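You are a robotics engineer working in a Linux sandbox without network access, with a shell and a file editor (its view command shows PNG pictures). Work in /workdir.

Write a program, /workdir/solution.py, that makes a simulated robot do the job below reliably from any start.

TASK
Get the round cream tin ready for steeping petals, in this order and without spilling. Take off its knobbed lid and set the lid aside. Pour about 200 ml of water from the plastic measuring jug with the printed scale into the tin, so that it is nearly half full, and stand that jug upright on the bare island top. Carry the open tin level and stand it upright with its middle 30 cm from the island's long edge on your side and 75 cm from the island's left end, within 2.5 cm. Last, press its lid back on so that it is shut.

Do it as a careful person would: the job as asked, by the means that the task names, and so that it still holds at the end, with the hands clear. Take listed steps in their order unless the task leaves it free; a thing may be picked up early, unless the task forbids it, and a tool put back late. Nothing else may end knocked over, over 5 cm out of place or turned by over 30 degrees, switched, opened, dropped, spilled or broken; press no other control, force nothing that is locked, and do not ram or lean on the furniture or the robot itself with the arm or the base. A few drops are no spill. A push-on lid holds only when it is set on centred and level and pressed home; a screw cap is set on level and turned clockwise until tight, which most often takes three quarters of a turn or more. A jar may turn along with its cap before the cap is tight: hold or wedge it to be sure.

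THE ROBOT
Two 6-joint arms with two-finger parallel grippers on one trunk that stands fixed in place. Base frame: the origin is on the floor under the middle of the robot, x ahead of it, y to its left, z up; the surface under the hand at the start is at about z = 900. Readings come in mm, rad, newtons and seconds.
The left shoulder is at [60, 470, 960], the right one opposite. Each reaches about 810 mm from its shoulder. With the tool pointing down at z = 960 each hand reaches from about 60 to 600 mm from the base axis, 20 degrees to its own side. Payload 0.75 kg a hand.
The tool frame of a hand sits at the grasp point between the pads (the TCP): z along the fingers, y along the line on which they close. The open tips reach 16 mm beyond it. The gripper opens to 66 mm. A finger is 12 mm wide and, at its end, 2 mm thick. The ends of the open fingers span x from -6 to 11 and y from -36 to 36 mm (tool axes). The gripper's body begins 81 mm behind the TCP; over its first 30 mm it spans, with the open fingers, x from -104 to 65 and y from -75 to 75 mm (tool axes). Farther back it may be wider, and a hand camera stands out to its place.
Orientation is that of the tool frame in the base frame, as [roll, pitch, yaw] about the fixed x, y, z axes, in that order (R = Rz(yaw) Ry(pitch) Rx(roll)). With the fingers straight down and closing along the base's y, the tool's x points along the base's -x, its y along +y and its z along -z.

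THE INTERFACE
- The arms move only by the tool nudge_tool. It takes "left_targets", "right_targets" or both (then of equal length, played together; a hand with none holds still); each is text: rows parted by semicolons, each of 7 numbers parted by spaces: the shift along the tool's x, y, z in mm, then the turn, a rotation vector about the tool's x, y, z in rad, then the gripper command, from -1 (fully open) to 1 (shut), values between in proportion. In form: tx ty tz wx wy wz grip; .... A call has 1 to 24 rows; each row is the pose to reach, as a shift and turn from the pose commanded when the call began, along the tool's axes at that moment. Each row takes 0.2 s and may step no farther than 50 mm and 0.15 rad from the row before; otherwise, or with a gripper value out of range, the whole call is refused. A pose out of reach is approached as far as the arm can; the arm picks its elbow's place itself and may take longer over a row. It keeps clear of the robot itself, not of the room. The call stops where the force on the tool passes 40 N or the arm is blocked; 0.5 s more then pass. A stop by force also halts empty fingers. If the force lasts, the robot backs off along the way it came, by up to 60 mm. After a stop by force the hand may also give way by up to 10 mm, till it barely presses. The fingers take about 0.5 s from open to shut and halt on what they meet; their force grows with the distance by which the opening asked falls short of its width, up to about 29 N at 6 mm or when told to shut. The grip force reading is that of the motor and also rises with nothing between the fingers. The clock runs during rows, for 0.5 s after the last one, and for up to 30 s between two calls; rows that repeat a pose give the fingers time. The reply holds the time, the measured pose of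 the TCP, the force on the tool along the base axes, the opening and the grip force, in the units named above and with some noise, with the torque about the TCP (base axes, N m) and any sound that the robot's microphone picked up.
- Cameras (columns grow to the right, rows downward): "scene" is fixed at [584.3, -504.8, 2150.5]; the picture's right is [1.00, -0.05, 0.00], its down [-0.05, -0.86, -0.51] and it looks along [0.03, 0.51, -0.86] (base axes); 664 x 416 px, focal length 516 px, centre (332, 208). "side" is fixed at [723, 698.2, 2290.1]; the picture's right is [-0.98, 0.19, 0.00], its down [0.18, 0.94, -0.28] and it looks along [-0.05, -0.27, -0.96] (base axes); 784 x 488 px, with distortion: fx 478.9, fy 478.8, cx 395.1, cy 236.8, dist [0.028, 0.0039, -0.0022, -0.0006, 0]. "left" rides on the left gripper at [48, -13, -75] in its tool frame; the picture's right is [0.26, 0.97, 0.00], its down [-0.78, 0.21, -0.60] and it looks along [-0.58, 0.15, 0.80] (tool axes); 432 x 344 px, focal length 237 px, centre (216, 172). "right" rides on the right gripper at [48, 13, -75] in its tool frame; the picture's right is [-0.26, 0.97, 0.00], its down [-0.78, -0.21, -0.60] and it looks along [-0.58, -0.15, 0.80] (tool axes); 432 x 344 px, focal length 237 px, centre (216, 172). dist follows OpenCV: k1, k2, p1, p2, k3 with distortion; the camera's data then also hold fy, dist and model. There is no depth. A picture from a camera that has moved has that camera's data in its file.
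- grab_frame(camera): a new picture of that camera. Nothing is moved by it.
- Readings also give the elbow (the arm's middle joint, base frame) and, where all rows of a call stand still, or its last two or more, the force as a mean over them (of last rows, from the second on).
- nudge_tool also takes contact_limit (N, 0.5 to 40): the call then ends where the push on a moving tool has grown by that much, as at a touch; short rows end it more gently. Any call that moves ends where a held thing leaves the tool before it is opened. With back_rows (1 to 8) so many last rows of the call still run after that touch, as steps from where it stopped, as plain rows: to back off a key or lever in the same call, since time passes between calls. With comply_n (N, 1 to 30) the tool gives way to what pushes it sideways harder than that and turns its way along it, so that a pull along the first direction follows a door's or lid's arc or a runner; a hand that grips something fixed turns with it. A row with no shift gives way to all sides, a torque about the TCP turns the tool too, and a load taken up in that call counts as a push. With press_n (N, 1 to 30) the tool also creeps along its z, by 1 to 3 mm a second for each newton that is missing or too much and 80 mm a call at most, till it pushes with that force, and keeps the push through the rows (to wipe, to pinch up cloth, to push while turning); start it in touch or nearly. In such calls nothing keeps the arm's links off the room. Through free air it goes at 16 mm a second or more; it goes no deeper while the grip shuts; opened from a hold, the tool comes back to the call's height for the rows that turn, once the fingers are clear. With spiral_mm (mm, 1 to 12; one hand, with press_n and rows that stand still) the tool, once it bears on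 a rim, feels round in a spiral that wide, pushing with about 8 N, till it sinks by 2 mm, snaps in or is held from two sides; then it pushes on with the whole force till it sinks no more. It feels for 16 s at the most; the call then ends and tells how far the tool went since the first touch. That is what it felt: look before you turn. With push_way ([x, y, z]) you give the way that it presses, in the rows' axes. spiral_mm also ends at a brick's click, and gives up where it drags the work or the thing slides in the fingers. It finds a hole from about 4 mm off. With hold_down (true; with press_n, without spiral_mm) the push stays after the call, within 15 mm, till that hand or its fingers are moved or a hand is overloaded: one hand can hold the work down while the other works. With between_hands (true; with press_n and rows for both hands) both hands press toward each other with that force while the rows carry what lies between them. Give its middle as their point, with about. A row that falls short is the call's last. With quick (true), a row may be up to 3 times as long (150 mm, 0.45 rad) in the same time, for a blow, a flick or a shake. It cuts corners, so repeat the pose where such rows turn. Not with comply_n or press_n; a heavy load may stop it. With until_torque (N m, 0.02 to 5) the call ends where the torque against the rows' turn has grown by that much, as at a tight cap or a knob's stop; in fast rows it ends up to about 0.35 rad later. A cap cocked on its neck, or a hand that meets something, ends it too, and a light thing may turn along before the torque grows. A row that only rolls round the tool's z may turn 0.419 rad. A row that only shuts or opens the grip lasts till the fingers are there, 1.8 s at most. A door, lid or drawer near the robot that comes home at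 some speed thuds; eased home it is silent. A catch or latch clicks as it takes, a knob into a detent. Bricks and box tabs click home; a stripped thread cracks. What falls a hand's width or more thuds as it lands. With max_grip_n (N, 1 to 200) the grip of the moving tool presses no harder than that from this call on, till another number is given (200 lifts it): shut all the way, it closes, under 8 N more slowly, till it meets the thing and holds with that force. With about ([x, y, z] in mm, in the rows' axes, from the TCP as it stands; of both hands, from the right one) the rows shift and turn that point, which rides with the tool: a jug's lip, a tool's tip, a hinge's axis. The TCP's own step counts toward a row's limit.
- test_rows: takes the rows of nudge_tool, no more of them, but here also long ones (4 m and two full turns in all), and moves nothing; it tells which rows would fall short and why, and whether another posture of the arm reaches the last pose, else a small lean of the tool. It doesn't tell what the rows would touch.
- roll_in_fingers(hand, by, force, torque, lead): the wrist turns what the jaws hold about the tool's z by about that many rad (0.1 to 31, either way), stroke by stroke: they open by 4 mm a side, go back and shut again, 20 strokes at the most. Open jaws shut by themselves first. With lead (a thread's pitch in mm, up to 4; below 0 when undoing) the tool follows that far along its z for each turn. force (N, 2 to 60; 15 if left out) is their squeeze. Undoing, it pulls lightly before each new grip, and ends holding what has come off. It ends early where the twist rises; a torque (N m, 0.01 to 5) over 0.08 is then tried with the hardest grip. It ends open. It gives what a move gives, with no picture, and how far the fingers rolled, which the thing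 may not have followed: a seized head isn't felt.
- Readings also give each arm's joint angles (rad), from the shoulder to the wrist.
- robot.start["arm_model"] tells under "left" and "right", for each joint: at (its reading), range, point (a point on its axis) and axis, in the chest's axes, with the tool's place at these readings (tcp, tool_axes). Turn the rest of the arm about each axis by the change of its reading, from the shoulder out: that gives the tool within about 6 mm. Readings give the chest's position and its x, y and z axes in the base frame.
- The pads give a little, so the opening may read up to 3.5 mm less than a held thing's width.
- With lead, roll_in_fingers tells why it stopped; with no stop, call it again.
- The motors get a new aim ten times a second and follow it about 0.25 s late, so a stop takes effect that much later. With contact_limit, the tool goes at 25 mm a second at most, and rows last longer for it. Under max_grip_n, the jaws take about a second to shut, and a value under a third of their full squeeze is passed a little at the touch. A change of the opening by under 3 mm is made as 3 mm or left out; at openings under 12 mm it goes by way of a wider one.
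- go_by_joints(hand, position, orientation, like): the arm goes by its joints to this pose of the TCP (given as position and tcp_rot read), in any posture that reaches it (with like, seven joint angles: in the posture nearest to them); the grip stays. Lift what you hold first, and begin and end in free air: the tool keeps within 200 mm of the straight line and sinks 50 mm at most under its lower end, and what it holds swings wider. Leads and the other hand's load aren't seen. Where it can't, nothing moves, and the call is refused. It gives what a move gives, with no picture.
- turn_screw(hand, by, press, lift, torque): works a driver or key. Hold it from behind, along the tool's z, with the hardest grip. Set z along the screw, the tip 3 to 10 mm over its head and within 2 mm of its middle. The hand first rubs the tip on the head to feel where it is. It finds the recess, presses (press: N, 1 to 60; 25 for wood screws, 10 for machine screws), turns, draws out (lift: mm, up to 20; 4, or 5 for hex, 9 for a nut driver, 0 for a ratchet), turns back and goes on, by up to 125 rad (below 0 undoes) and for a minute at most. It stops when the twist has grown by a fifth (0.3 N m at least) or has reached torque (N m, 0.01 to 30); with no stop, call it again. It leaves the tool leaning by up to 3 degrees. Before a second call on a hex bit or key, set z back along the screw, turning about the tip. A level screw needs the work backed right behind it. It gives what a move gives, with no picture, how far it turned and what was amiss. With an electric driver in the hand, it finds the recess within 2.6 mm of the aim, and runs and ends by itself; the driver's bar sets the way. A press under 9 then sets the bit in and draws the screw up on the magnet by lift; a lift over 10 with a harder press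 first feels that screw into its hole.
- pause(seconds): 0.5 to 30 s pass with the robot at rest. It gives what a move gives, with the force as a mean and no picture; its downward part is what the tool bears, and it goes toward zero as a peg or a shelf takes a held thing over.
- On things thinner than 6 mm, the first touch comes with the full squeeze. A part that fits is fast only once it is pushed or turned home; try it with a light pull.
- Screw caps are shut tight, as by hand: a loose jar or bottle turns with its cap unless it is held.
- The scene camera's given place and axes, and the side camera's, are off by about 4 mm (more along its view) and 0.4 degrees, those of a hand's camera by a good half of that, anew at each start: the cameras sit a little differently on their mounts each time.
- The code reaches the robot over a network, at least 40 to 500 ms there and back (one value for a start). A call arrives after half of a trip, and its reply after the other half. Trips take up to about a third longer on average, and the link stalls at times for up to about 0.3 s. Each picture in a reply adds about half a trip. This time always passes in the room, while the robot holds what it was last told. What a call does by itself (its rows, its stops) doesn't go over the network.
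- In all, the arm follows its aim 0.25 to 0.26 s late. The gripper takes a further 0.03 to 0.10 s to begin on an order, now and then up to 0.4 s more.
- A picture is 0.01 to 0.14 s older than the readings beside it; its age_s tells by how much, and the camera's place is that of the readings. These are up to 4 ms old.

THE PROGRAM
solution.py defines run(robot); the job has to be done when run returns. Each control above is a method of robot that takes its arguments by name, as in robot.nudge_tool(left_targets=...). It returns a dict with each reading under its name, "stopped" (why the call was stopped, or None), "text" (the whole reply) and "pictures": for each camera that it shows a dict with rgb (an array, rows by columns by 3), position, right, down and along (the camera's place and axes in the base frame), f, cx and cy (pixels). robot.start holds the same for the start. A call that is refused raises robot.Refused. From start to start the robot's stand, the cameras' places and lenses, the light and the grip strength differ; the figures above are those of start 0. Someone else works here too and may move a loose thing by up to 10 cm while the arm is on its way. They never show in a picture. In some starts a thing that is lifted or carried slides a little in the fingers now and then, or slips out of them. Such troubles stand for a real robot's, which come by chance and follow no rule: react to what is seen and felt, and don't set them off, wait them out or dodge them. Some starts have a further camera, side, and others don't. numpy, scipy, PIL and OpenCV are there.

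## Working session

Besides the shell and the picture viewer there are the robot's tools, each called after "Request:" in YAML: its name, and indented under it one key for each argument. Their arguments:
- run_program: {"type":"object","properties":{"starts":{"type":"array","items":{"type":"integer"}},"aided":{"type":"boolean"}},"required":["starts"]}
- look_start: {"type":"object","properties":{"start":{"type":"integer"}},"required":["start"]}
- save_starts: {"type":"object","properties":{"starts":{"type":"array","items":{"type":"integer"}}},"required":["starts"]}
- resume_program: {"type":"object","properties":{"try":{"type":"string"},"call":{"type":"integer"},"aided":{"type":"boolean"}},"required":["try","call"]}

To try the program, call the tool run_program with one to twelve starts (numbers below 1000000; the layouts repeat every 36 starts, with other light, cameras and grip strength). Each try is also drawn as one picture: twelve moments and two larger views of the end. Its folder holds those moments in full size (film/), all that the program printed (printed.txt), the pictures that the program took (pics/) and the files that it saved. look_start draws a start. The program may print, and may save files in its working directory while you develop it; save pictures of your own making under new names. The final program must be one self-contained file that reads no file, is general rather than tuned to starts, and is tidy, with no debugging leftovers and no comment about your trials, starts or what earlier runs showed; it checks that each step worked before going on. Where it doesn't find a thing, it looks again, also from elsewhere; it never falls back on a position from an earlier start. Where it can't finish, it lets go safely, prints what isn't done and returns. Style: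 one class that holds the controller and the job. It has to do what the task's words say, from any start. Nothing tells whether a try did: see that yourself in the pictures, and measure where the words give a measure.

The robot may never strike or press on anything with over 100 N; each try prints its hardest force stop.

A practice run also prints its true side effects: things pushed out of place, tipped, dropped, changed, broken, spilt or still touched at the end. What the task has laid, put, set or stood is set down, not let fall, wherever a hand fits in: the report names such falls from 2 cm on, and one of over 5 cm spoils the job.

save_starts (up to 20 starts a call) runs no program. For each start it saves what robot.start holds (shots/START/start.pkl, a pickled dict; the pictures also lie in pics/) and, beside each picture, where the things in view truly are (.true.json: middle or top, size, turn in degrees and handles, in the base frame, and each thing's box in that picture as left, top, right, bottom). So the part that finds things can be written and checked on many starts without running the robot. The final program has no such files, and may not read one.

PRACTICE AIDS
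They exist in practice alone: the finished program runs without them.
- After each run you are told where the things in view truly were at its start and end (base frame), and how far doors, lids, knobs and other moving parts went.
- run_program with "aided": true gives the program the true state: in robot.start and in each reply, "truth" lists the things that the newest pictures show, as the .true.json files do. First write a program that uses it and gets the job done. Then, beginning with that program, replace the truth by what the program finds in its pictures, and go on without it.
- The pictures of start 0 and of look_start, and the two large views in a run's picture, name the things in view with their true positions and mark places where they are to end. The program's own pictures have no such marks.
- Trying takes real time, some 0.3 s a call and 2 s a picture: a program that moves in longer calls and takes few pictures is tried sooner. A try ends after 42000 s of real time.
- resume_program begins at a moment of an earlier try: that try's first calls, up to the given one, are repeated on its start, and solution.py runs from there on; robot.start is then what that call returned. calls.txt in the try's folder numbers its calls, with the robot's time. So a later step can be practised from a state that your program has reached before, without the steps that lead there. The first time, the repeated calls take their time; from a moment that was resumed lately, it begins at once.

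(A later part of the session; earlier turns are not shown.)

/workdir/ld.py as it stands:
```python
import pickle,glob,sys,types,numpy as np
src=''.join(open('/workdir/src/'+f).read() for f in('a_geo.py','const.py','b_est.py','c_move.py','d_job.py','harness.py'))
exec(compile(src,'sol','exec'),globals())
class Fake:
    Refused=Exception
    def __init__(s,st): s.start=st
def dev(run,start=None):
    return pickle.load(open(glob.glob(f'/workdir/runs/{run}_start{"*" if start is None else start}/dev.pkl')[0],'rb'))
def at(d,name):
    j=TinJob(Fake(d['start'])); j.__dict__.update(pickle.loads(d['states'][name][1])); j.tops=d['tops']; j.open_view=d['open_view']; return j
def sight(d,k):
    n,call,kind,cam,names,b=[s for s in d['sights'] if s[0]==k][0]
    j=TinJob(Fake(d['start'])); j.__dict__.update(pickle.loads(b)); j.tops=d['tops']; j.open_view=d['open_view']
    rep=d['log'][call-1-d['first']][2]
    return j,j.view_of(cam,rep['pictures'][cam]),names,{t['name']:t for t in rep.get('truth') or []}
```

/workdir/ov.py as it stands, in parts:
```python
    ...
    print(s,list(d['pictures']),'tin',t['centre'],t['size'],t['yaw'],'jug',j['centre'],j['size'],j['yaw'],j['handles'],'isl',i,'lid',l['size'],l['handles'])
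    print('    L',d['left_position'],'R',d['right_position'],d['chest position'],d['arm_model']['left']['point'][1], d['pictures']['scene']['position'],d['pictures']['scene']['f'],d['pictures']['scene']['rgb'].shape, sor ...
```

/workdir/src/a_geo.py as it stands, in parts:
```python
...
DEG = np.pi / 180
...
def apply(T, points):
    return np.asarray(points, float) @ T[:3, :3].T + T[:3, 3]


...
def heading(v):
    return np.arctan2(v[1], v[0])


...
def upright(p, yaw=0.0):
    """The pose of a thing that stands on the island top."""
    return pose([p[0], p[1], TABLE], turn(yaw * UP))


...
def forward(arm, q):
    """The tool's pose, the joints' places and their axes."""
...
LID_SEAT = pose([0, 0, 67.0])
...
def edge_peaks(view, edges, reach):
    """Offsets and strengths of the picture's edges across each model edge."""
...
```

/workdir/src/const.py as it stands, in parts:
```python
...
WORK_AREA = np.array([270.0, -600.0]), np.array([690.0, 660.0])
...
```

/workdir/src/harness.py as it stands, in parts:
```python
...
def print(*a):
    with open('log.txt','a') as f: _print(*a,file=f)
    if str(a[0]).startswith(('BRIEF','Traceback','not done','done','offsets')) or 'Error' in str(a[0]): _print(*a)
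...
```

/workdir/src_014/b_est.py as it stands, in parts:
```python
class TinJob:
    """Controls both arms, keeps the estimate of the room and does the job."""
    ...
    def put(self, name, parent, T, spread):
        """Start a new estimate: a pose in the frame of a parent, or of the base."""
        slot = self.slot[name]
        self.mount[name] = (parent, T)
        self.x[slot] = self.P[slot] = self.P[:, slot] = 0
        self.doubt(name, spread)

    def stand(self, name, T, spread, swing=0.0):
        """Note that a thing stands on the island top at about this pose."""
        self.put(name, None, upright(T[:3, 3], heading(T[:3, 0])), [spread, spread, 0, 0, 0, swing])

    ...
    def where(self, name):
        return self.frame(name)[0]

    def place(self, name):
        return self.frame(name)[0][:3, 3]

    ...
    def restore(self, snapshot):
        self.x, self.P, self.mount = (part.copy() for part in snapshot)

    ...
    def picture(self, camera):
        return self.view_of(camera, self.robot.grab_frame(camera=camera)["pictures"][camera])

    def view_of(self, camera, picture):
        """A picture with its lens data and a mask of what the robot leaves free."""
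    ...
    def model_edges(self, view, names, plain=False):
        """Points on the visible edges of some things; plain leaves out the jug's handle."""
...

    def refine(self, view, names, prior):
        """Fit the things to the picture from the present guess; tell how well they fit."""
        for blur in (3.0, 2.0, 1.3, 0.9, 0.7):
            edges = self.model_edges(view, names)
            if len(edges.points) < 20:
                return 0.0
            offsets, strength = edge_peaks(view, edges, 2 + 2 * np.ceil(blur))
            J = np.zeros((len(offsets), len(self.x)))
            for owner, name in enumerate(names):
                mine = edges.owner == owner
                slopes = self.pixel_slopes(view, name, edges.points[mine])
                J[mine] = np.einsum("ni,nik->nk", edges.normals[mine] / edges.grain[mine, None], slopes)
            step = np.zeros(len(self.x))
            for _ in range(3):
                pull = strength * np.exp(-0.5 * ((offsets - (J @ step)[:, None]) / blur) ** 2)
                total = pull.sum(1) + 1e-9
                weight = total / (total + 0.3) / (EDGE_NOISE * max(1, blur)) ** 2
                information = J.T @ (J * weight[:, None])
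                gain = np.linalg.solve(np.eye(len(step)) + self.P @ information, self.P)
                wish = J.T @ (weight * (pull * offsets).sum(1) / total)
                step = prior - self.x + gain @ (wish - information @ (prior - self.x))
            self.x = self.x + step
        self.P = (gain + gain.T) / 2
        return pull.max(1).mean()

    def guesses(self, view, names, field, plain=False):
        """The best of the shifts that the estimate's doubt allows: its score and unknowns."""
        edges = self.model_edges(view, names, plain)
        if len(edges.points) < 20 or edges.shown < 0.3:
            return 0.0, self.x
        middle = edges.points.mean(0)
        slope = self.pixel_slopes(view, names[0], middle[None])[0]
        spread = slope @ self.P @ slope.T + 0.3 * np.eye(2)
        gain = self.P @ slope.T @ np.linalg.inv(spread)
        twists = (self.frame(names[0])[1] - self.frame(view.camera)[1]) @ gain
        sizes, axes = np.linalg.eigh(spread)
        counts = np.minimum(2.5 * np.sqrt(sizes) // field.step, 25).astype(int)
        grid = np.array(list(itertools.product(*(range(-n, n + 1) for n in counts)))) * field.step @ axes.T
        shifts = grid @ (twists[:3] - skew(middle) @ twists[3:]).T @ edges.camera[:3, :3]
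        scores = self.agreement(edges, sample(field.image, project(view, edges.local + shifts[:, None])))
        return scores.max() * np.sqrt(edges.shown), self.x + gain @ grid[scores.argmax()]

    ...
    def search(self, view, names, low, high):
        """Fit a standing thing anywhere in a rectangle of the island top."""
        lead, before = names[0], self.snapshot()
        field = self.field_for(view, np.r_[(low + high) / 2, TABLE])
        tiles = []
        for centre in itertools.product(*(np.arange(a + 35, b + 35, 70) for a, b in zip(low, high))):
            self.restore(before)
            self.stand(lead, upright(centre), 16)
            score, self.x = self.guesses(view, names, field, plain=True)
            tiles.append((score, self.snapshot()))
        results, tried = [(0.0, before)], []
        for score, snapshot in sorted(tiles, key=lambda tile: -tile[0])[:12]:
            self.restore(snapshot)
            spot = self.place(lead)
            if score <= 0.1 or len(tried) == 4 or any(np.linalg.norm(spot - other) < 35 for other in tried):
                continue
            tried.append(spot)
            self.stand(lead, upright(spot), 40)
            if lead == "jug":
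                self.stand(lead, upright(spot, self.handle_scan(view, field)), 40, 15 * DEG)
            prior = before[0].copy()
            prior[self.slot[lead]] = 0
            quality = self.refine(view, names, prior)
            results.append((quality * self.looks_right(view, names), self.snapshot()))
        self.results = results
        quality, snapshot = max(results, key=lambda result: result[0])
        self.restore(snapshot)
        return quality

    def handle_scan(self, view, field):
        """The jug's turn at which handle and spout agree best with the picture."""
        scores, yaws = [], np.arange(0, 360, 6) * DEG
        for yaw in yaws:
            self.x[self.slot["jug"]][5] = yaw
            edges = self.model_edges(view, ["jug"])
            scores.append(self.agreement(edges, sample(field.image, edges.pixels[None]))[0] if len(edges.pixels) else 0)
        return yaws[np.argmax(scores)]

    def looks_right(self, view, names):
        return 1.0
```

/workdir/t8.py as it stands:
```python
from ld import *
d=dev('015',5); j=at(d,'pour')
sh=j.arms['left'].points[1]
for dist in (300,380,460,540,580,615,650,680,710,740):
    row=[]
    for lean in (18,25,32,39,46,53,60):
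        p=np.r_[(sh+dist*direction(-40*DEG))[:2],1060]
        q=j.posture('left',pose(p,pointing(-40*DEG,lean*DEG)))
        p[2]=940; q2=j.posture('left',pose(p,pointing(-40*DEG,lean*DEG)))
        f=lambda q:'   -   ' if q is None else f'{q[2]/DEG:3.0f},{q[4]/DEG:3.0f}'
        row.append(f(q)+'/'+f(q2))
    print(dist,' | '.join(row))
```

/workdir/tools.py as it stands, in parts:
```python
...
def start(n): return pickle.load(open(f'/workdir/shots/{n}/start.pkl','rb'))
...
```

```bash
cd /workdir && sed -i 's/^class Fake:/print=_print\nclass Fake:/' ld.py && rm -f log.txt && python3 t8.py; cat t4.py | head -40
```

```text
300 115, 70/133, 45 | 120, 63/138, 37 | 125, 55/144, 28 | 130, 46/148, 19 | 135, 38/   -    | 140, 29/   -    | 145, 19/   -   
380 101, 69/118, 46 | 107, 60/124, 37 | 112, 51/129, 27 | 118, 42/   -    | 124, 32/   -    | 129, 22/   -    |    -   /   -   
460  82, 72/100, 50 |  90, 62/106, 40 |  97, 52/112, 30 | 103, 42/118, 19 | 109, 31/   -    | 115, 21/   -    |    -   /   -   
540  56, 80/ 77, 58 |  67, 69/ 85, 47 |  76, 57/ 93, 36 |  84, 46/ 99, 25 |  92, 34/   -    |  98, 23/   -    |    -   /   -   
580  34, 90/ 63, 64 |  51, 75/ 73, 52 |  63, 62/ 81, 40 |  73, 49/ 88, 29 |  81, 38/   -    |  88, 26/   -    |    -   /   -   
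615    -   / 46, 72 |  27, 85/ 59, 58 |  47, 68/ 69, 45 |  60, 54/ 77, 33 |  70, 41/ 85, 21 |  78, 29/   -    |  85, 17/   -   
650    -   /   -    |    -   / 39, 67 |    -   / 54, 52 |  43, 61/ 65, 39 |  56, 47/ 73, 26 |  66, 34/   -    |  74, 21/   -   
680    -   /   -    |    -   /   -    |    -   / 35, 61 |    -   / 51, 45 |  40, 54/ 61, 31 |  53, 39/ 69, 19 |  63, 25/   -   
710    -   /   -    |    -   /   -    |    -   /   -    |    -   / 27, 56 |    -   / 46, 39 |  35, 47/ 56, 25 |  49, 31/   -   
740    -   /   -    |    -   /   -    |    -   /   -    |    -   /   -    |    -   /   -    |    -   / 38, 33 |  25, 42/ 49, 19
from off import *
def vol(z): r=48.2+.066*z; return np.pi/3*(z-2.5)*(48.4**2+48.4*r+r*r)/1000
ims=[];ims2=[]
for run,idx in(('006',[5,14,15,16,19]),('010',[0,1])):
    L=load(run); j=job(L[0][1])
    j.x[j.slot['right']]=np.array([-0.65,-0.6,1.09,1.96,-1.28,-5.7])*DEG; j.P*=.1
    k=-1
    for i,(tag,rep,cmd) in enumerate(L):
        if 'left_position' in rep: j.take_readings(rep)
        if 'right' in rep.get('pictures',{}) and (tag not in('start','now') or run=='006'):
            k+=1
            if k not in idx: continue
            j.stand('jug',upright([410,-150],np.pi/2),4,.05); j.doubt('right play',PLAY); v=j.view_of('right',rep['pictures']['right']); q=j.fit(v,['jug']); T=inverse(j.where(v.camera))@j.where('jug')
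            z=np.arange(120,0,-.5); P=np.array([ring(48.2+.066*h,h,96) for h in z]); w=sample(v.rgb,project(v,apply(T,P)))
            ims.append(np.clip((cv2.resize(w[:,:,::-1],(250,480))-150)*3+128,0,255).astype(np.uint8)); ims2.append(overlay(j,v,['jug'],250))
            # inside minus outside
            res=[]
            for h in z:
                pts,n=spaced(v,apply(T,ring(48.2+.066*h,h)),3); uv=project(v,pts); n=n*np.sign(((uv-uv.mean(0))*n).sum())
                c=np.log(sample(v.rgb,uv[None]+np.array([-2.5,0,2.5])[:,None,None]*n)+10); g=c.mean(2); b=c[...,2]-c[...,0]
                res.append((np.clip(b[0]-b[2],-.03,.03).mean(),np.clip((g[0]+g[2])/2-g[1],-.05,.05).mean()))
            res=np.array(res); a=res[:,0].argmax(); b=res[:,1].argmax(); c=res.sum(1).argmax(); print(run,k,q,'blue',z[a],res[a,0].round(3),'dark',z[b],res[b,1].round(3),'sum',z[c],vol(z[c]).round())
for im in ims:
    for z in range(10,120,10): cv2.putText(im,f'-{z}',(0,int((120-z)*4)+4),0,.4,(0,255,255),1)
sheet([np.vstack([a,b]) for a,b in zip(ims,ims2)],7)
L=load('009'); print([(i,t['tilt']) for i,(tag,rep,_) in enumerate(L) for t in rep.get('truth') or [] if t['name']=='measuring jug' and 'pictures' in rep and rep['pictures']][::3])
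print([(tag,rep['time_s']) for tag,rep,_ in L[50:66] if 'time_s' in rep])
```

```bash
cd /workdir && python3 - <<'E'
p='src/b_est.py'; s=open(p).read()
s=s.replace("def refine(self, view, names, prior):","def refine(self, view, names, prior, plain=False):").replace('''            edges = self.model_edges(view, names)
            if len(edges.points) < 20:''','''            edges = self.model_edges(view, names, plain)
            if len(edges.points) < 20:''')
a=s.index('        results, tried = [(0.0, before)], []')
s=s[:a]+'''        prior = before[0].copy()
        prior[self.slot[lead]] = 0
        results, tried = [(0.0, before)], []
        for score, snapshot in sorted(tiles, key=lambda tile: -tile[0])[:12]:
            self.restore(snapshot)
            spot = self.place(lead)
            if score <= 0.1 or len(tried) == 4 or any(np.linalg.norm(spot - other) < 35 for other in tried):
                continue
            tried.append(spot)
            self.stand(lead, upright(spot), 40)
            results.append((self.refine(view, names, prior, plain=True), self.snapshot()))
        self.results = results
        quality, snapshot = max(results, key=lambda result: result[0])
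        self.restore(snapshot)
        if lead == "jug" and quality:
            self.P = before[1].copy()
            self.stand(lead, upright(self.place(lead), self.handle_scan(view)), 40, 15 * DEG)
            quality = self.refine(view, names, prior)
        return quality

    def handle_scan(self, view):
        """The jug's turn at which handle and spout agree best with the picture."""
        self.stand("jug", upright(self.place("jug")), 0)
        scores, yaws = [], np.arange(0, 360, 4) * DEG
        for yaw in yaws:
            self.x[self.slot["jug"]][5] = yaw
            edges = self.model_edges(view, ["jug"])
            offsets, strength = edge_peaks(view, edges, 4)
            scores.append(np.sum((strength * np.exp(-0.5 * offsets ** 2)).max(1) - 0.35))
        self.scores = np.array(scores)
        return yaws[np.argmax(scores)]
'''
open(p,'w').write(s)
E
cat > t9.py <<'E'
from ld import *
import tools,sys
def margin(j):
    k=j.scores.argmax(); far=np.abs((np.arange(90)-k+45)%90-45)>5; return j.scores.max()-j.scores[far].max()
if sys.argv[1]=='f':
  for n in range(40):
    st=tools.start(n); row=[]
    for cam in ('side','scene'):
        if cam not in st['pictures']: continue
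        j=TinJob(Fake(st)); v=j.view_of(cam,st['pictures'][cam]); t=time.time()
        q=j.search(v,['jug'],*WORK_AREA); row.append(f'{cam} q {q:.2f} {j.place("jug")[:2].round()} yaw {heading(j.where("jug")[:3,0])/DEG:4.0f} m {margin(j):4.1f} 2nd {sorted(r[0] for r in j.results)[-2]:.2f}')
    print(n,' | '.join(row))
else:
  for run,s in (('014',0),('015',1),('015',3),('015',4),('015',5)):
    d=dev(run,s)
    for k,call,kind,cam,names,b in d['sights']:
        if names==['jug'] and cam=='right' and kind=='fit' and k<35:
            j,v,n,t=sight(d,k); 
            if np.linalg.norm(j.place(v.camera)-j.place('jug'))<240: continue
            p=j.place('jug')[:2]; q=j.search(v,['jug'],p-140,p+140); print(run,s,k,f'q {q:.2f} {j.place("jug")[:2].round()} yaw {heading(j.where("jug")[:3,0])/DEG:4.0f} m {margin(j):4.1f} 2nd {sorted(r[0] for r in j.results)[-2]:.2f}')
E
(time python3 t9.py f > a.txt) 2>&1 | grep real & python3 t9.py h; wait; cat a.txt
```

```text
014 0 13 q 0.86 [ 414. -148.] yaw   89 m 17.0 2nd 0.33
014 0 14 q 0.79 [ 409. -149.] yaw   91 m 27.1 2nd 0.40
014 0 15 q 0.89 [ 411. -148.] yaw   90 m 17.4 2nd 0.27
014 0 16 q 0.89 [ 411. -148.] yaw   90 m 17.0 2nd 0.25
015 1 14 q 0.90 [ 408. -149.] yaw   91 m 17.8 2nd 0.23
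015 1 15 q 0.79 [ 413. -152.] yaw   91 m 32.5 2nd 0.29
015 1 16 q 0.83 [ 410. -149.] yaw   91 m 24.5 2nd 0.24
015 1 31 q 0.80 [ 417. -149.] yaw   92 m 29.0 2nd 0.27
015 3 14 q 0.90 [ 414. -152.] yaw   89 m 10.8 2nd 0.28
015 3 15 q 0.83 [ 411. -149.] yaw   90 m 17.4 2nd 0.20
015 3 16 q 0.87 [ 414. -152.] yaw   90 m 21.2 2nd 0.27
015 3 31 q 0.84 [ 410. -154.] yaw   90 m 13.0 2nd 0.29
015 4 14 q 0.90 [ 408. -150.] yaw   90 m 20.0 2nd 0.20
015 4 15 q 0.81 [ 401. -146.] yaw   91 m 24.1 2nd 0.24
015 4 16 q 0.88 [ 404. -149.] yaw   90 m 22.6 2nd 0.24
015 4 20 q 0.69 [ 404. -148.] yaw   91 m 20.2 2nd 0.31
015 4 23 q 0.74 [ 404. -149.] yaw   91 m 20.9 2nd 0.34
015 4 26 q 0.74 [ 404. -149.] yaw   90 m 18.9 2nd 0.43
015 4 29 q 0.73 [ 404. -149.] yaw   91 m 20.7 2nd 0.36
015 4 31 q 0.89 [ 404. -149.] yaw   90 m 19.6 2nd 0.18
015 4 32 q 0.81 [ 404. -148.] yaw   91 m 19.2 2nd 0.28
015 4 33 q 0.82 [ 404. -149.] yaw   90 m 23.5 2nd 0.23
015 5 14 q 0.87 [ 411. -252.] yaw   90 m 16.0 2nd 0.29
015 5 15 q 0.78 [ 410. -249.] yaw   90 m 15.8 2nd 0.22
015 5 16 q 0.80 [ 412. -250.] yaw   90 m 21.2 2nd 0.20
015 5 31 q 0.80 [ 410. -252.] yaw   91 m 19.9 2nd 0.23
real	1m4.675s
0 side q 0.82 [ 414. -139.] yaw   90 m 12.3 2nd 0.30 | scene q 0.89 [ 413. -149.] yaw   90 m 18.3 2nd 0.33
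1 side q 0.88 [ 404. -148.] yaw   90 m 12.1 2nd 0.36 | scene q 0.92 [ 417. -153.] yaw   89 m 12.8 2nd 0.31
2 side q 0.88 [ 411. -253.] yaw   90 m 16.4 2nd 0.71 | scene q 0.83 [ 399. -255.] yaw   89 m 18.1 2nd 0.71
3 side q 0.75 [ 398. -132.] yaw   89 m  5.2 2nd 0.66 | scene q 0.89 [ 405. -160.] yaw   89 m 14.1 2nd 0.40
4 side q 0.77 [ 414. -156.] yaw   90 m 12.1 2nd 0.70 | scene q 0.93 [ 416. -147.] yaw   90 m 16.5 2nd 0.32
5 side q 0.86 [ 411. -248.] yaw   90 m 17.0 2nd 0.73 | scene q 0.91 [ 409. -254.] yaw   90 m 18.3 2nd 0.36
6 side q 0.89 [ 414. -152.] yaw   90 m 12.7 2nd 0.35 | scene q 0.81 [ 412. -152.] yaw   89 m 19.9 2nd 0.66
7 side q 0.85 [ 413. -150.] yaw   90 m 11.0 2nd 0.40 | scene q 0.74 [ 401. -159.] yaw   91 m 12.0 2nd 0.69
8 side q 0.80 [ 417. -244.] yaw   90 m 11.6 2nd 0.71 | scene q 0.82 [ 401. -254.] yaw   90 m 10.1 2nd 0.75
9 side q 0.86 [ 414. -151.] yaw   91 m 12.5 2nd 0.38 | scene q 0.89 [ 408. -151.] yaw   89 m 24.0 2nd 0.30
10 side q 0.88 [ 416. -151.] yaw   90 m 22.2 2nd 0.31 | scene q 0.92 [ 408. -151.] yaw   90 m 14.2 2nd 0.78
11 side q 0.88 [ 410. -246.] yaw   90 m 14.5 2nd 0.71 | scene q 0.83 [ 411. -256.] yaw   90 m 15.0 2nd 0.71
12 side q 0.87 [ 413. -147.] yaw   90 m 16.9 2nd 0.33 | scene q 0.90 [ 413. -152.] yaw   89 m 18.3 2nd 0.36
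13 side q 0.84 [ 408. -152.] yaw   90 m 10.2 2nd 0.34 | scene q 0.91 [ 414. -149.] yaw   89 m 13.4 2nd 0.78
14 side q 0.86 [ 414. -250.] yaw   90 m 12.9 2nd 0.38 | scene q 0.69 [ 401. -250.] yaw   88 m  8.2 2nd 0.63
15 side q 0.81 [ 405. -151.] yaw   89 m 19.7 2nd 0.67 | scene q 0.95 [ 413. -143.] yaw   90 m 15.2 2nd 0.36
16 side q 0.84 [ 415. -141.] yaw   90 m 12.1 2nd 0.37 | scene q 0.92 [ 412. -143.] yaw   90 m 18.3 2nd 0.36
17 side q 0.79 [ 405. -250.] yaw   91 m 14.9 2nd 0.72 | scene q 0.80 [ 396. -249.] yaw   87 m  9.8 2nd 0.44
18 side q 0.89 [ 410. -150.] yaw   89 m 11.9 2nd 0.37 | scene q 0.87 [ 402. -149.] yaw   89 m 19.9 2nd 0.48
19 side q 0.81 [ 416. -150.] yaw   91 m  8.8 2nd 0.70 | scene q 0.88 [ 408. -147.] yaw   89 m 14.8 2nd 0.75
20 side q 0.84 [ 412. -246.] yaw   90 m 13.4 2nd 0.69 | scene q 0.80 [ 396. -240.] yaw   88 m 11.3 2nd 0.74
21 side q 0.82 [ 406. -131.] yaw   90 m  9.3 2nd 0.71 | scene q 0.90 [ 416. -153.] yaw   89 m 21.3 2nd 0.36
22 side q 0.72 [ 410. -165.] yaw   91 m 13.8 2nd 0.35 | scene q 0.88 [ 419. -158.] yaw   90 m 24.5 2nd 0.37
23 side q 0.85 [ 415. -246.] yaw   90 m 12.0 2nd 0.72 | scene q 0.88 [ 408. -255.] yaw   90 m 21.1 2nd 0.35
24 side q 0.83 [ 409. -144.] yaw   89 m 16.3 2nd 0.35 | scene q 0.87 [ 415. -149.] yaw   90 m 15.8 2nd 0.33
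25 side q 0.88 [ 417. -149.] yaw   90 m 15.6 2nd 0.39 | scene q 0.91 [ 409. -153.] yaw   90 m 21.0 2nd 0.32
26 side q 0.88 [ 412. -248.] yaw   90 m 14.4 2nd 0.72 | scene q 0.86 [ 413. -255.] yaw   90 m 17.2 2nd 0.76
27 side q 0.89 [ 405. -152.] yaw   90 m 16.3 2nd 0.34 | scene q 0.73 [ 405. -165.] yaw   91 m 10.5 2nd 0.37
28 side q 0.88 [ 410. -253.] yaw   90 m 10.4 2nd 0.32 | scene q 0.90 [ 410. -252.] yaw   89 m 19.6 2nd 0.33
29 side q 0.86 [ 413. -149.] yaw   90 m 16.7 2nd 0.34 | scene q 0.86 [ 407. -153.] yaw   90 m 14.1 2nd 0.32
30 side q 0.78 [ 416. -237.] yaw   90 m 10.3 2nd 0.66 | scene q 0.91 [ 411. -251.] yaw   89 m 22.5 2nd 0.45
31 side q 0.90 [ 406. -156.] yaw   90 m  9.7 2nd 0.72 | scene q 0.78 [ 401. -150.] yaw   87 m 11.4 2nd 0.71
32 side q 0.89 [ 410. -245.] yaw   90 m 13.9 2nd 0.37 | scene q 0.87 [ 410. -251.] yaw   90 m 25.9 2nd 0.31
33 side q 0.64 [ 413. -140.] yaw   92 m  3.7 2nd 0.41 | scene q 0.89 [ 411. -153.] yaw   90 m 23.8 2nd 0.33
34 side q 0.80 [ 414. -249.] yaw   88 m 15.5 2nd 0.68 | scene q 0.90 [ 407. -252.] yaw   91 m 33.0 2nd 0.34
35 side q 0.87 [ 414. -249.] yaw   90 m 19.1 2nd 0.31 | scene q 0.85 [ 410. -261.] yaw   90 m 17.1 2nd 0.71
36 side q 0.90 [ 405. -152.] yaw   89 m 17.1 2nd 0.37 | scene q 0.90 [ 406. -147.] yaw   90 m 11.6 2nd 0.77
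37 side q 0.86 [ 414. -143.] yaw   90 m 13.9 2nd 0.30 | scene q 0.89 [ 409. -147.] yaw   89 m 11.3 2nd 0.33
38 side q 0.89 [ 406. -255.] yaw   90 m 14.0 2nd 0.44 | scene q 0.44 [523. 151.] yaw  -75 m  4.8 2nd 0.45
39 side q 0.85 [ 406. -151.] yaw   91 m 19.1 2nd 0.72 | scene q 0.93 [ 410. -148.] yaw   90 m 20.2 2nd 0.33
```

```bash
cd /workdir && cat > t10.py <<'E'
from ld import *
import tools,sys
def res(j,name):
    keep=j.snapshot(); out=[]
    for q,s in sorted(j.results[1:],key=lambda r:-r[0]): j.restore(s); out.append(f'{q:.2f}@{j.place(name)[:2].round().astype(int)}')
    j.restore(keep); return ' '.join(out)
for n,cam in ((2,'side'),(2,'scene'),(10,'scene'),(13,'scene'),(36,'scene'),(8,'scene')):
    st=tools.start(n); j=TinJob(Fake(st)); v=j.view_of(cam,st['pictures'][cam]); j.search(v,['jug'],*WORK_AREA); print(n,cam,res(j,'jug'))
for run,s in (('014',0),('015',1),('015',3),('015',5)):
    d=dev(run,s)
    for k,call,kind,cam,names,b in [x for x in d['sights'] if x[3] in('side','scene') and x[0]>5][:2]:
        for name in ('lid','tin'):
            j,v,n,t=sight(d,k); tr=j.place(name)[:2].round(); j.search(v,[name],*WORK_AREA); print(run,s,cam,name,tr,res(j,name))
    for k,call,kind,cam,names,b in [x for x in d['sights'] if x[3] in('left',) and x[4] in(['lid'],['tin'],['tin','lid'])]:
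        j,v,n,t=sight(d,k)
        if j.held['left'] or np.linalg.norm(j.place(v.camera)-j.place(n[0]))<240 or k%3: continue
        out=[]
        for names in (['lid'],['tin'],['tin','lid']):
            j,v,n,t=sight(d,k); p=j.place(n[0])[:2]
            if len(names)==2: j.put('lid','tin',LID_SEAT,[0]*6)
            j.search(v,names,p-140,p+140); out.append('+'.join(names)+' '+res(j,names[0])[:16])
        print('   hand',k,n,p.round(),' | '.join(out))
E
python3 t10.py
```

```text
2 side 0.71@[ 408 -250] 0.71@[ 410 -251] 0.30@[433   7] 0.27@[653 299]
2 scene 0.71@[ 394 -257] 0.71@[ 397 -256] 0.36@[440 -17] 0.28@[489 -27]
10 scene 0.78@[ 408 -151] 0.78@[ 411 -153] 0.37@[652 281] 0.32@[ 467 -217]
13 scene 0.78@[ 413 -149] 0.78@[ 410 -146] 0.38@[ 449 -210] 0.37@[658 312]
36 scene 0.78@[ 405 -148] 0.77@[ 404 -146] 0.24@[636 437] 0.22@[ 459 -214]
8 scene 0.75@[ 398 -252] 0.75@[ 402 -250] 0.37@[434 -16] 0.33@[674 277]
014 0 side lid [373. 309.] 0.78@[373 307] 0.61@[ 408 -177] 0.28@[ 454 -309] 0.25@[618 394]
014 0 side tin [412.  70.] 0.45@[ 410 -171] 0.37@[386 321] 0.24@[655 385] 0.19@[627 408]
014 0 scene lid [373. 309.] 0.91@[382 310] 0.62@[415  82] 0.60@[404 118] 0.58@[ 415 -149]
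014 0 scene tin [412.  70.] 0.89@[418  66] 0.40@[ 424 -171] 0.36@[427  38] 0.27@[658 399]
   hand 3 ['tin', 'lid'] [412.  80.] lid 0.46@[416  69] 0 | tin 0.74@[416  73] 0 | tin+lid 0.96@[419  70] 0
   hand 27 ['tin'] [414.  69.] lid 0.37@[387  80] 0 | tin 0.84@[413  70] 0 | tin+lid 0.65@[416  68] 0
   hand 33 ['tin'] [413.  69.] lid 0.44@[416  68] 0 | tin 0.85@[414  69] 0 | tin+lid 0.67@[416  68] 0
   hand 39 ['tin'] [413.  69.] lid 0.45@[416  68] 0 | tin 0.86@[414  70] 0 | tin+lid 0.64@[416  68] 0
015 1 side lid [365. 316.] 0.77@[ 403 -158] 0.58@[409  74] 0.52@[392  90] 0.25@[633 381]
015 1 side tin [413.  69.] 0.69@[413  69] 0.69@[413  69] 0.33@[627 349] 0.32@[ 422 -168]
015 1 scene lid [365. 316.] 0.96@[377 309] 0.96@[376 312] 0.54@[397 140] 0.31@[671 455]
015 1 scene tin [413.  68.] 0.89@[420  59] 0.48@[394 231] 0.48@[397 228] 0.26@[659 374]
   hand 3 ['tin', 'lid'] [404.  72.] lid 0.39@[396  73] 0 | tin 0.71@[397  65] 0 | tin+lid 0.97@[405  64] 0
   hand 12 ['lid'] [360. 308.] lid 0.97@[363 314] 0 | tin 0.30@[357 316] 0 | tin+lid 0.34@[359 316] 0
   hand 27 ['tin'] [413.  69.] lid 0.41@[367  48] 0 | tin 0.93@[413  69] 0 | tin+lid 0.61@[412  67] 0
015 3 side lid [368. 306.] 0.92@[365 304] 0.60@[409  71] 0.43@[374 144] 0.40@[633 467]
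015 3 side tin [414.  67.] 0.79@[412  66] 0.39@[366 301] 0.37@[451  -4] 0.29@[403 223]
015 3 scene lid [368. 306.] 0.92@[356 297] 0.92@[360 292] 0.56@[352 131] 0.49@[295 -67]
015 3 scene tin [414.  67.] 0.91@[412  50] 0.43@[411 212] 0.43@[407 217] 0.35@[444   6]
   hand 3 ['tin', 'lid'] [403.  84.] lid 0.40@[393  65] 0 | tin 0.70@[409  75] 0 | tin+lid 0.97@[413  74] 0
   hand 12 ['lid'] [373. 317.] lid 0.97@[370 311] 0 | tin 0.34@[362 315] 0 | tin+lid 0.39@[360 315] 0
   hand 27 ['tin'] [414.  67.] lid 0.39@[369  48] 0 | tin 0.91@[414  67] 0 | tin+lid 0.53@[413  66] 0
015 5 side lid [337. 341.] 0.77@[335 342] 0.68@[ 405 -272] 0.67@[383 -51] 0.59@[407 -33]
015 5 side tin [410. -31.] 0.74@[411 -31] 0.36@[ 432 -243] 0.31@[359 342] 0.26@[639 256]
015 5 scene lid [337. 341.] 0.90@[336 334] 0.89@[334 336] 0.67@[409   0] 0.56@[408 -24]
015 5 scene tin [410. -31.] 0.82@[407 -36] 0.35@[ 428 -222] 0.27@[588 668] 0.24@[647 275]
   hand 3 ['tin', 'lid'] [411. -26.] lid 0.44@[403 -36] 0 | tin 0.70@[416 -23] 0 | tin+lid 0.98@[417 -28] 0
   hand 12 ['lid'] [337. 339.] lid 0.98@[338 343] 0 | tin 0.32@[331 346] 0 | tin+lid 0.34@[334 345] 0
   hand 27 ['tin'] [410. -32.] lid 0.48@[411 -36] 0 | tin 0.91@[410 -32] 0 | tin+lid 0.62@[412 -33] 0
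```

```bash
cd /workdir && python3 - <<'E'
from ld import *
d=dev('015',4); last=None
for i,(n,kw,rep) in enumerate(d['log']):
    for t in rep.get('truth') or []:
        if t['name']=='measuring jug':
            if last is None or np.linalg.norm(np.subtract(t['centre'],last))>1.5: print(i+1,n,t['centre'],t.get('turn'),rep.get('right_position'),rep.get('right_force'))
            last=t['centre']
E
grep -E "^c1(3[6-9]|4[0-9]|5[0-2]) | c1(3[6-9]|4[0-9]) " runs/015_start4/log.txt | cut -c1-150
```

```text
1 go_by_joints [410.0, -165.0, 972.0] None [300.6, -470.0, 1158.5] [-0.6, -2.0, -2.4]
147 nudge_tool [445.0, -194.0, 972.0] None [411.6, -245.5, 1081.1] [12.8, 12.2, 7.1]
c137 right [ 283.5 -156.2 1017.2] err [-1.  -0.6 -0.4] 0.5deg F [0.2 3.2 6. ] w 65.9
  #52 c138 fit right NO q=0.34 shown=0.28 jug [ 392.8 -158.9  972.5] tilt 0.0 yaw 40 ERR [-17.2   6.1   0.5] tilt 0
  #53 c138 search right NO q=0.58 shown=0.31 jug [ 392.8 -158.9  972.5] tilt 0.0 yaw 40 ERR [-17.2   6.1   0.5] tilt 0
c139 right [ 247.6 -112.6 1036.8] err [ 0.5  0.5 -1.2] 0.3deg F [ -1.3 -18.9  -1.9] w 65.9
c141 right [ 325.1 -195.3 1114.5] err [ 1.7 -1.6  0.3] 0.3deg F [0.9 0.8 6.9] w 65.9
  #54 c142 fit right ok q=0.62 shown=0.96 jug [ 392.8 -158.9  972.5] tilt 0.0 yaw 40 ERR [-17.2   6.1   0.5] tilt 0
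c144 right [ 285.2 -155.8 1016.3] err [ 0.7 -0.3 -1.3] 0.2deg F [-0.4  3.7  5.7] w 65.9
  #55 c145 fit right NO q=0.30 shown=0.29 jug [ 392.8 -158.9  972.5] tilt 0.0 yaw 40 ERR [-17.2   6.1   0.5] tilt 0
  #56 c145 search right ok q=0.68 shown=0.36 jug [ 503.7 -246.4  972.5] tilt 0.0 yaw 99 ERR [ 93.7 -81.4   0.5] tilt 0
c146 right [ 249.1 -111.8 1035.4] err [ 0.9  0.8 -0.8] 0.3deg F [ -2.4 -17.3  -2.1] w 65.9
c148 right [ 428.3 -283.7 1114.1] err [-0.3 -1.2  0.4] 0.3deg F [10.8  7.6  3.9] w 65.9
  #57 c149 fit right NO q=0.13 shown=0.97 jug [ 503.7 -246.4  972.5] tilt 0.0 yaw 99 ERR [ 58.7 -52.4   0.5] tilt 0
  #58 c149 search right ok q=0.84 shown=0.57 jug [ 434.4 -166.6  972.5] tilt 0.0 yaw -101 ERR [-10.6  27.4   0.5] tilt 0
c151 right [ 378.4  -72.6 1017.5] err [-0.5  1.  -0.1] 0.3deg F [0.3 3.3 5.2] w 65.9
```

```bash
cd /workdir && cat > t11.py <<'E'
from ld import *
np.set_printoptions(precision=2,suppress=True,linewidth=170)
rows={k:[] for k in range(6)}
MASS={'jug':.5,'tin':.1,'lid':.04,None:0}
for run,s in (('015',1),('015',3),('015',4),('015',5)):
    d=dev(run,s); j=TinJob(Fake(d['start']))
    for hand,path,way,touch,done,aim,q,held in d['moves']:
        if touch or not done: continue
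        T,pts,ax=forward(j.arms[hand],q)
        def tq(p): return np.einsum('ij,ij->i',np.cross(p-pts,[0,0,-9.81]),ax)/1000
        com=T[:3,3]+(np.array([0,80,-40]) if held=='jug' else 0)
        for k in range(6):
            if way[k]>=0 and np.ptp(path[-7:,k])>.5*DEG and (path[-1,k]>path[-3,k])==bool(way[k]):
                rows[k].append((s,hand=='left',way[k],(aim-q)[k]/DEG,tq(apply(T,[0,0,-120]))[k],tq(com)[k]*MASS[held]))
for k in range(6):
    r=np.array(rows[k],float)
    for w in (0,1):
        m=r[r[:,2]==w]; A=np.c_[np.ones(len(m)),m[:,4],m[:,5]]; c=np.linalg.lstsq(A,m[:,3],rcond=1e-3)[0]; e=m[:,3]-A@c
        print('J',k+1,'way',w,'n',len(m),'mean %.2f sd %.2f'%(m[:,3].mean(),m[:,3].std()),'fit',c,'res %.2f'%e.std(),'tq %.1f'%m[:,4].mean(),'by run/hand',np.array([e[(m[:,0]==s)&(m[:,1]==h)].mean() for s in(1,3,4,5) for h in(0,1)]))
E
python3 t11.py 2>/dev/null
```

```text
(no output)
```

```bash
cd /workdir && sed -i 's/^def dev(run,start=None):/__all__=[k for k in globals() if not k.startswith("_")]+["dev","at","sight"]\ndef dev(run,start=None):/' ld.py; python3 t11.py 2>&1 | grep -v -i warn | tail -20
```

```text
Traceback (most recent call last):
  File "/workdir/t11.py", line 13, in <module>
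    if way[k]>=0 and np.ptp(path[-7:,k])>.5*DEG and (path[-1,k]>path[-3,k])==bool(way[k]):
                                                                ~~~~^^^^^^
IndexError: index -3 is out of bounds for axis 0 with size 2
```

```bash
cd /workdir && sed -i 's/path\[-3,k\]/path[-2,k]/' t11.py; python3 t11.py 2>&1 | grep -v -i -E "warn|ret = " | tail -20
```

```text
J 1 way 0 n 84 mean -0.14 sd 0.14 fit [-0.14  0.    0.  ] res 0.14 tq 0.0 by run/hand [-0.05  0.03 -0.12 -0.04 -0.04  0.09 -0.06  0.07]
J 1 way 1 n 85 mean 0.13 sd 0.12 fit [0.13 0.   0.  ] res 0.12 tq 0.0 by run/hand [ 0.04 -0.14 -0.03  0.04 -0.02  0.02  0.02  0.04]
J 2 way 0 n 119 mean -1.81 sd 0.54 fit [-0.21 -0.45 -0.38] res 0.19 tq 3.4 by run/hand [ 0.02 -0.02 -0.17 -0.06  0.08  0.01  0.01  0.03]
J 2 way 1 n 156 mean -0.21 sd 0.34 fit [ 0.52 -0.16 -0.22] res 0.26 tq 4.1 by run/hand [ 0.22  0.18 -0.21  0.05  0.04 -0.08 -0.04 -0.08]
J 3 way 0 n 136 mean -0.83 sd 0.42 fit [-0.34 -0.15 -0.15] res 0.40 tq 3.0 by run/hand [-0.31 -0.16  0.38  0.01 -0.17  0.14  0.05  0.05]
J 3 way 1 n 152 mean 0.01 sd 0.25 fit [-0.9   0.31 -0.04] res 0.24 tq 3.0 by run/hand [-0.01 -0.22  0.07  0.16 -0.04  0.13  0.07 -0.04]
J 4 way 0 n 83 mean -0.26 sd 0.37 fit [-0.12 -0.52 -1.78] res 0.24 tq 0.2 by run/hand [ 0.03  0.16 -0.16 -0.07 -0.01 -0.08  0.09  0.02]
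J 4 way 1 n 90 mean 0.07 sd 0.33 fit [ 0.12 -0.52 -0.69] res 0.19 tq 0.0 by run/hand [ 0.18 -0.01 -0.09 -0.07  0.04 -0.09  0.13 -0.08]
J 5 way 0 n 144 mean -0.25 sd 0.25 fit [-0.19 -0.41  0.34] res 0.23 tq 0.1 by run/hand [ 0.08 -0.01 -0.09  0.02  0.   -0.03 -0.02  0.02]
J 5 way 1 n 134 mean 0.22 sd 0.25 fit [ 0.24 -0.11 -0.36] res 0.25 tq 0.1 by run/hand [ 0.11 -0.09 -0.09 -0.09  0.01 -0.09 -0.03  0.12]
J 6 way 0 n 99 mean -0.08 sd 0.36 fit [-0.15  0.   -2.12] res 0.28 tq -0.0 by run/hand [-0.07  0.01  0.   -0.09 -0.01  0.01 -0.04  0.1 ]
J 6 way 1 n 94 mean 0.42 sd 0.68 fit [ 0.17  0.01 -4.6 ] res 0.34 tq -0.0 by run/hand [-0.1   0.08  0.02 -0.04  0.09 -0.01 -0.16 -0.01]
```

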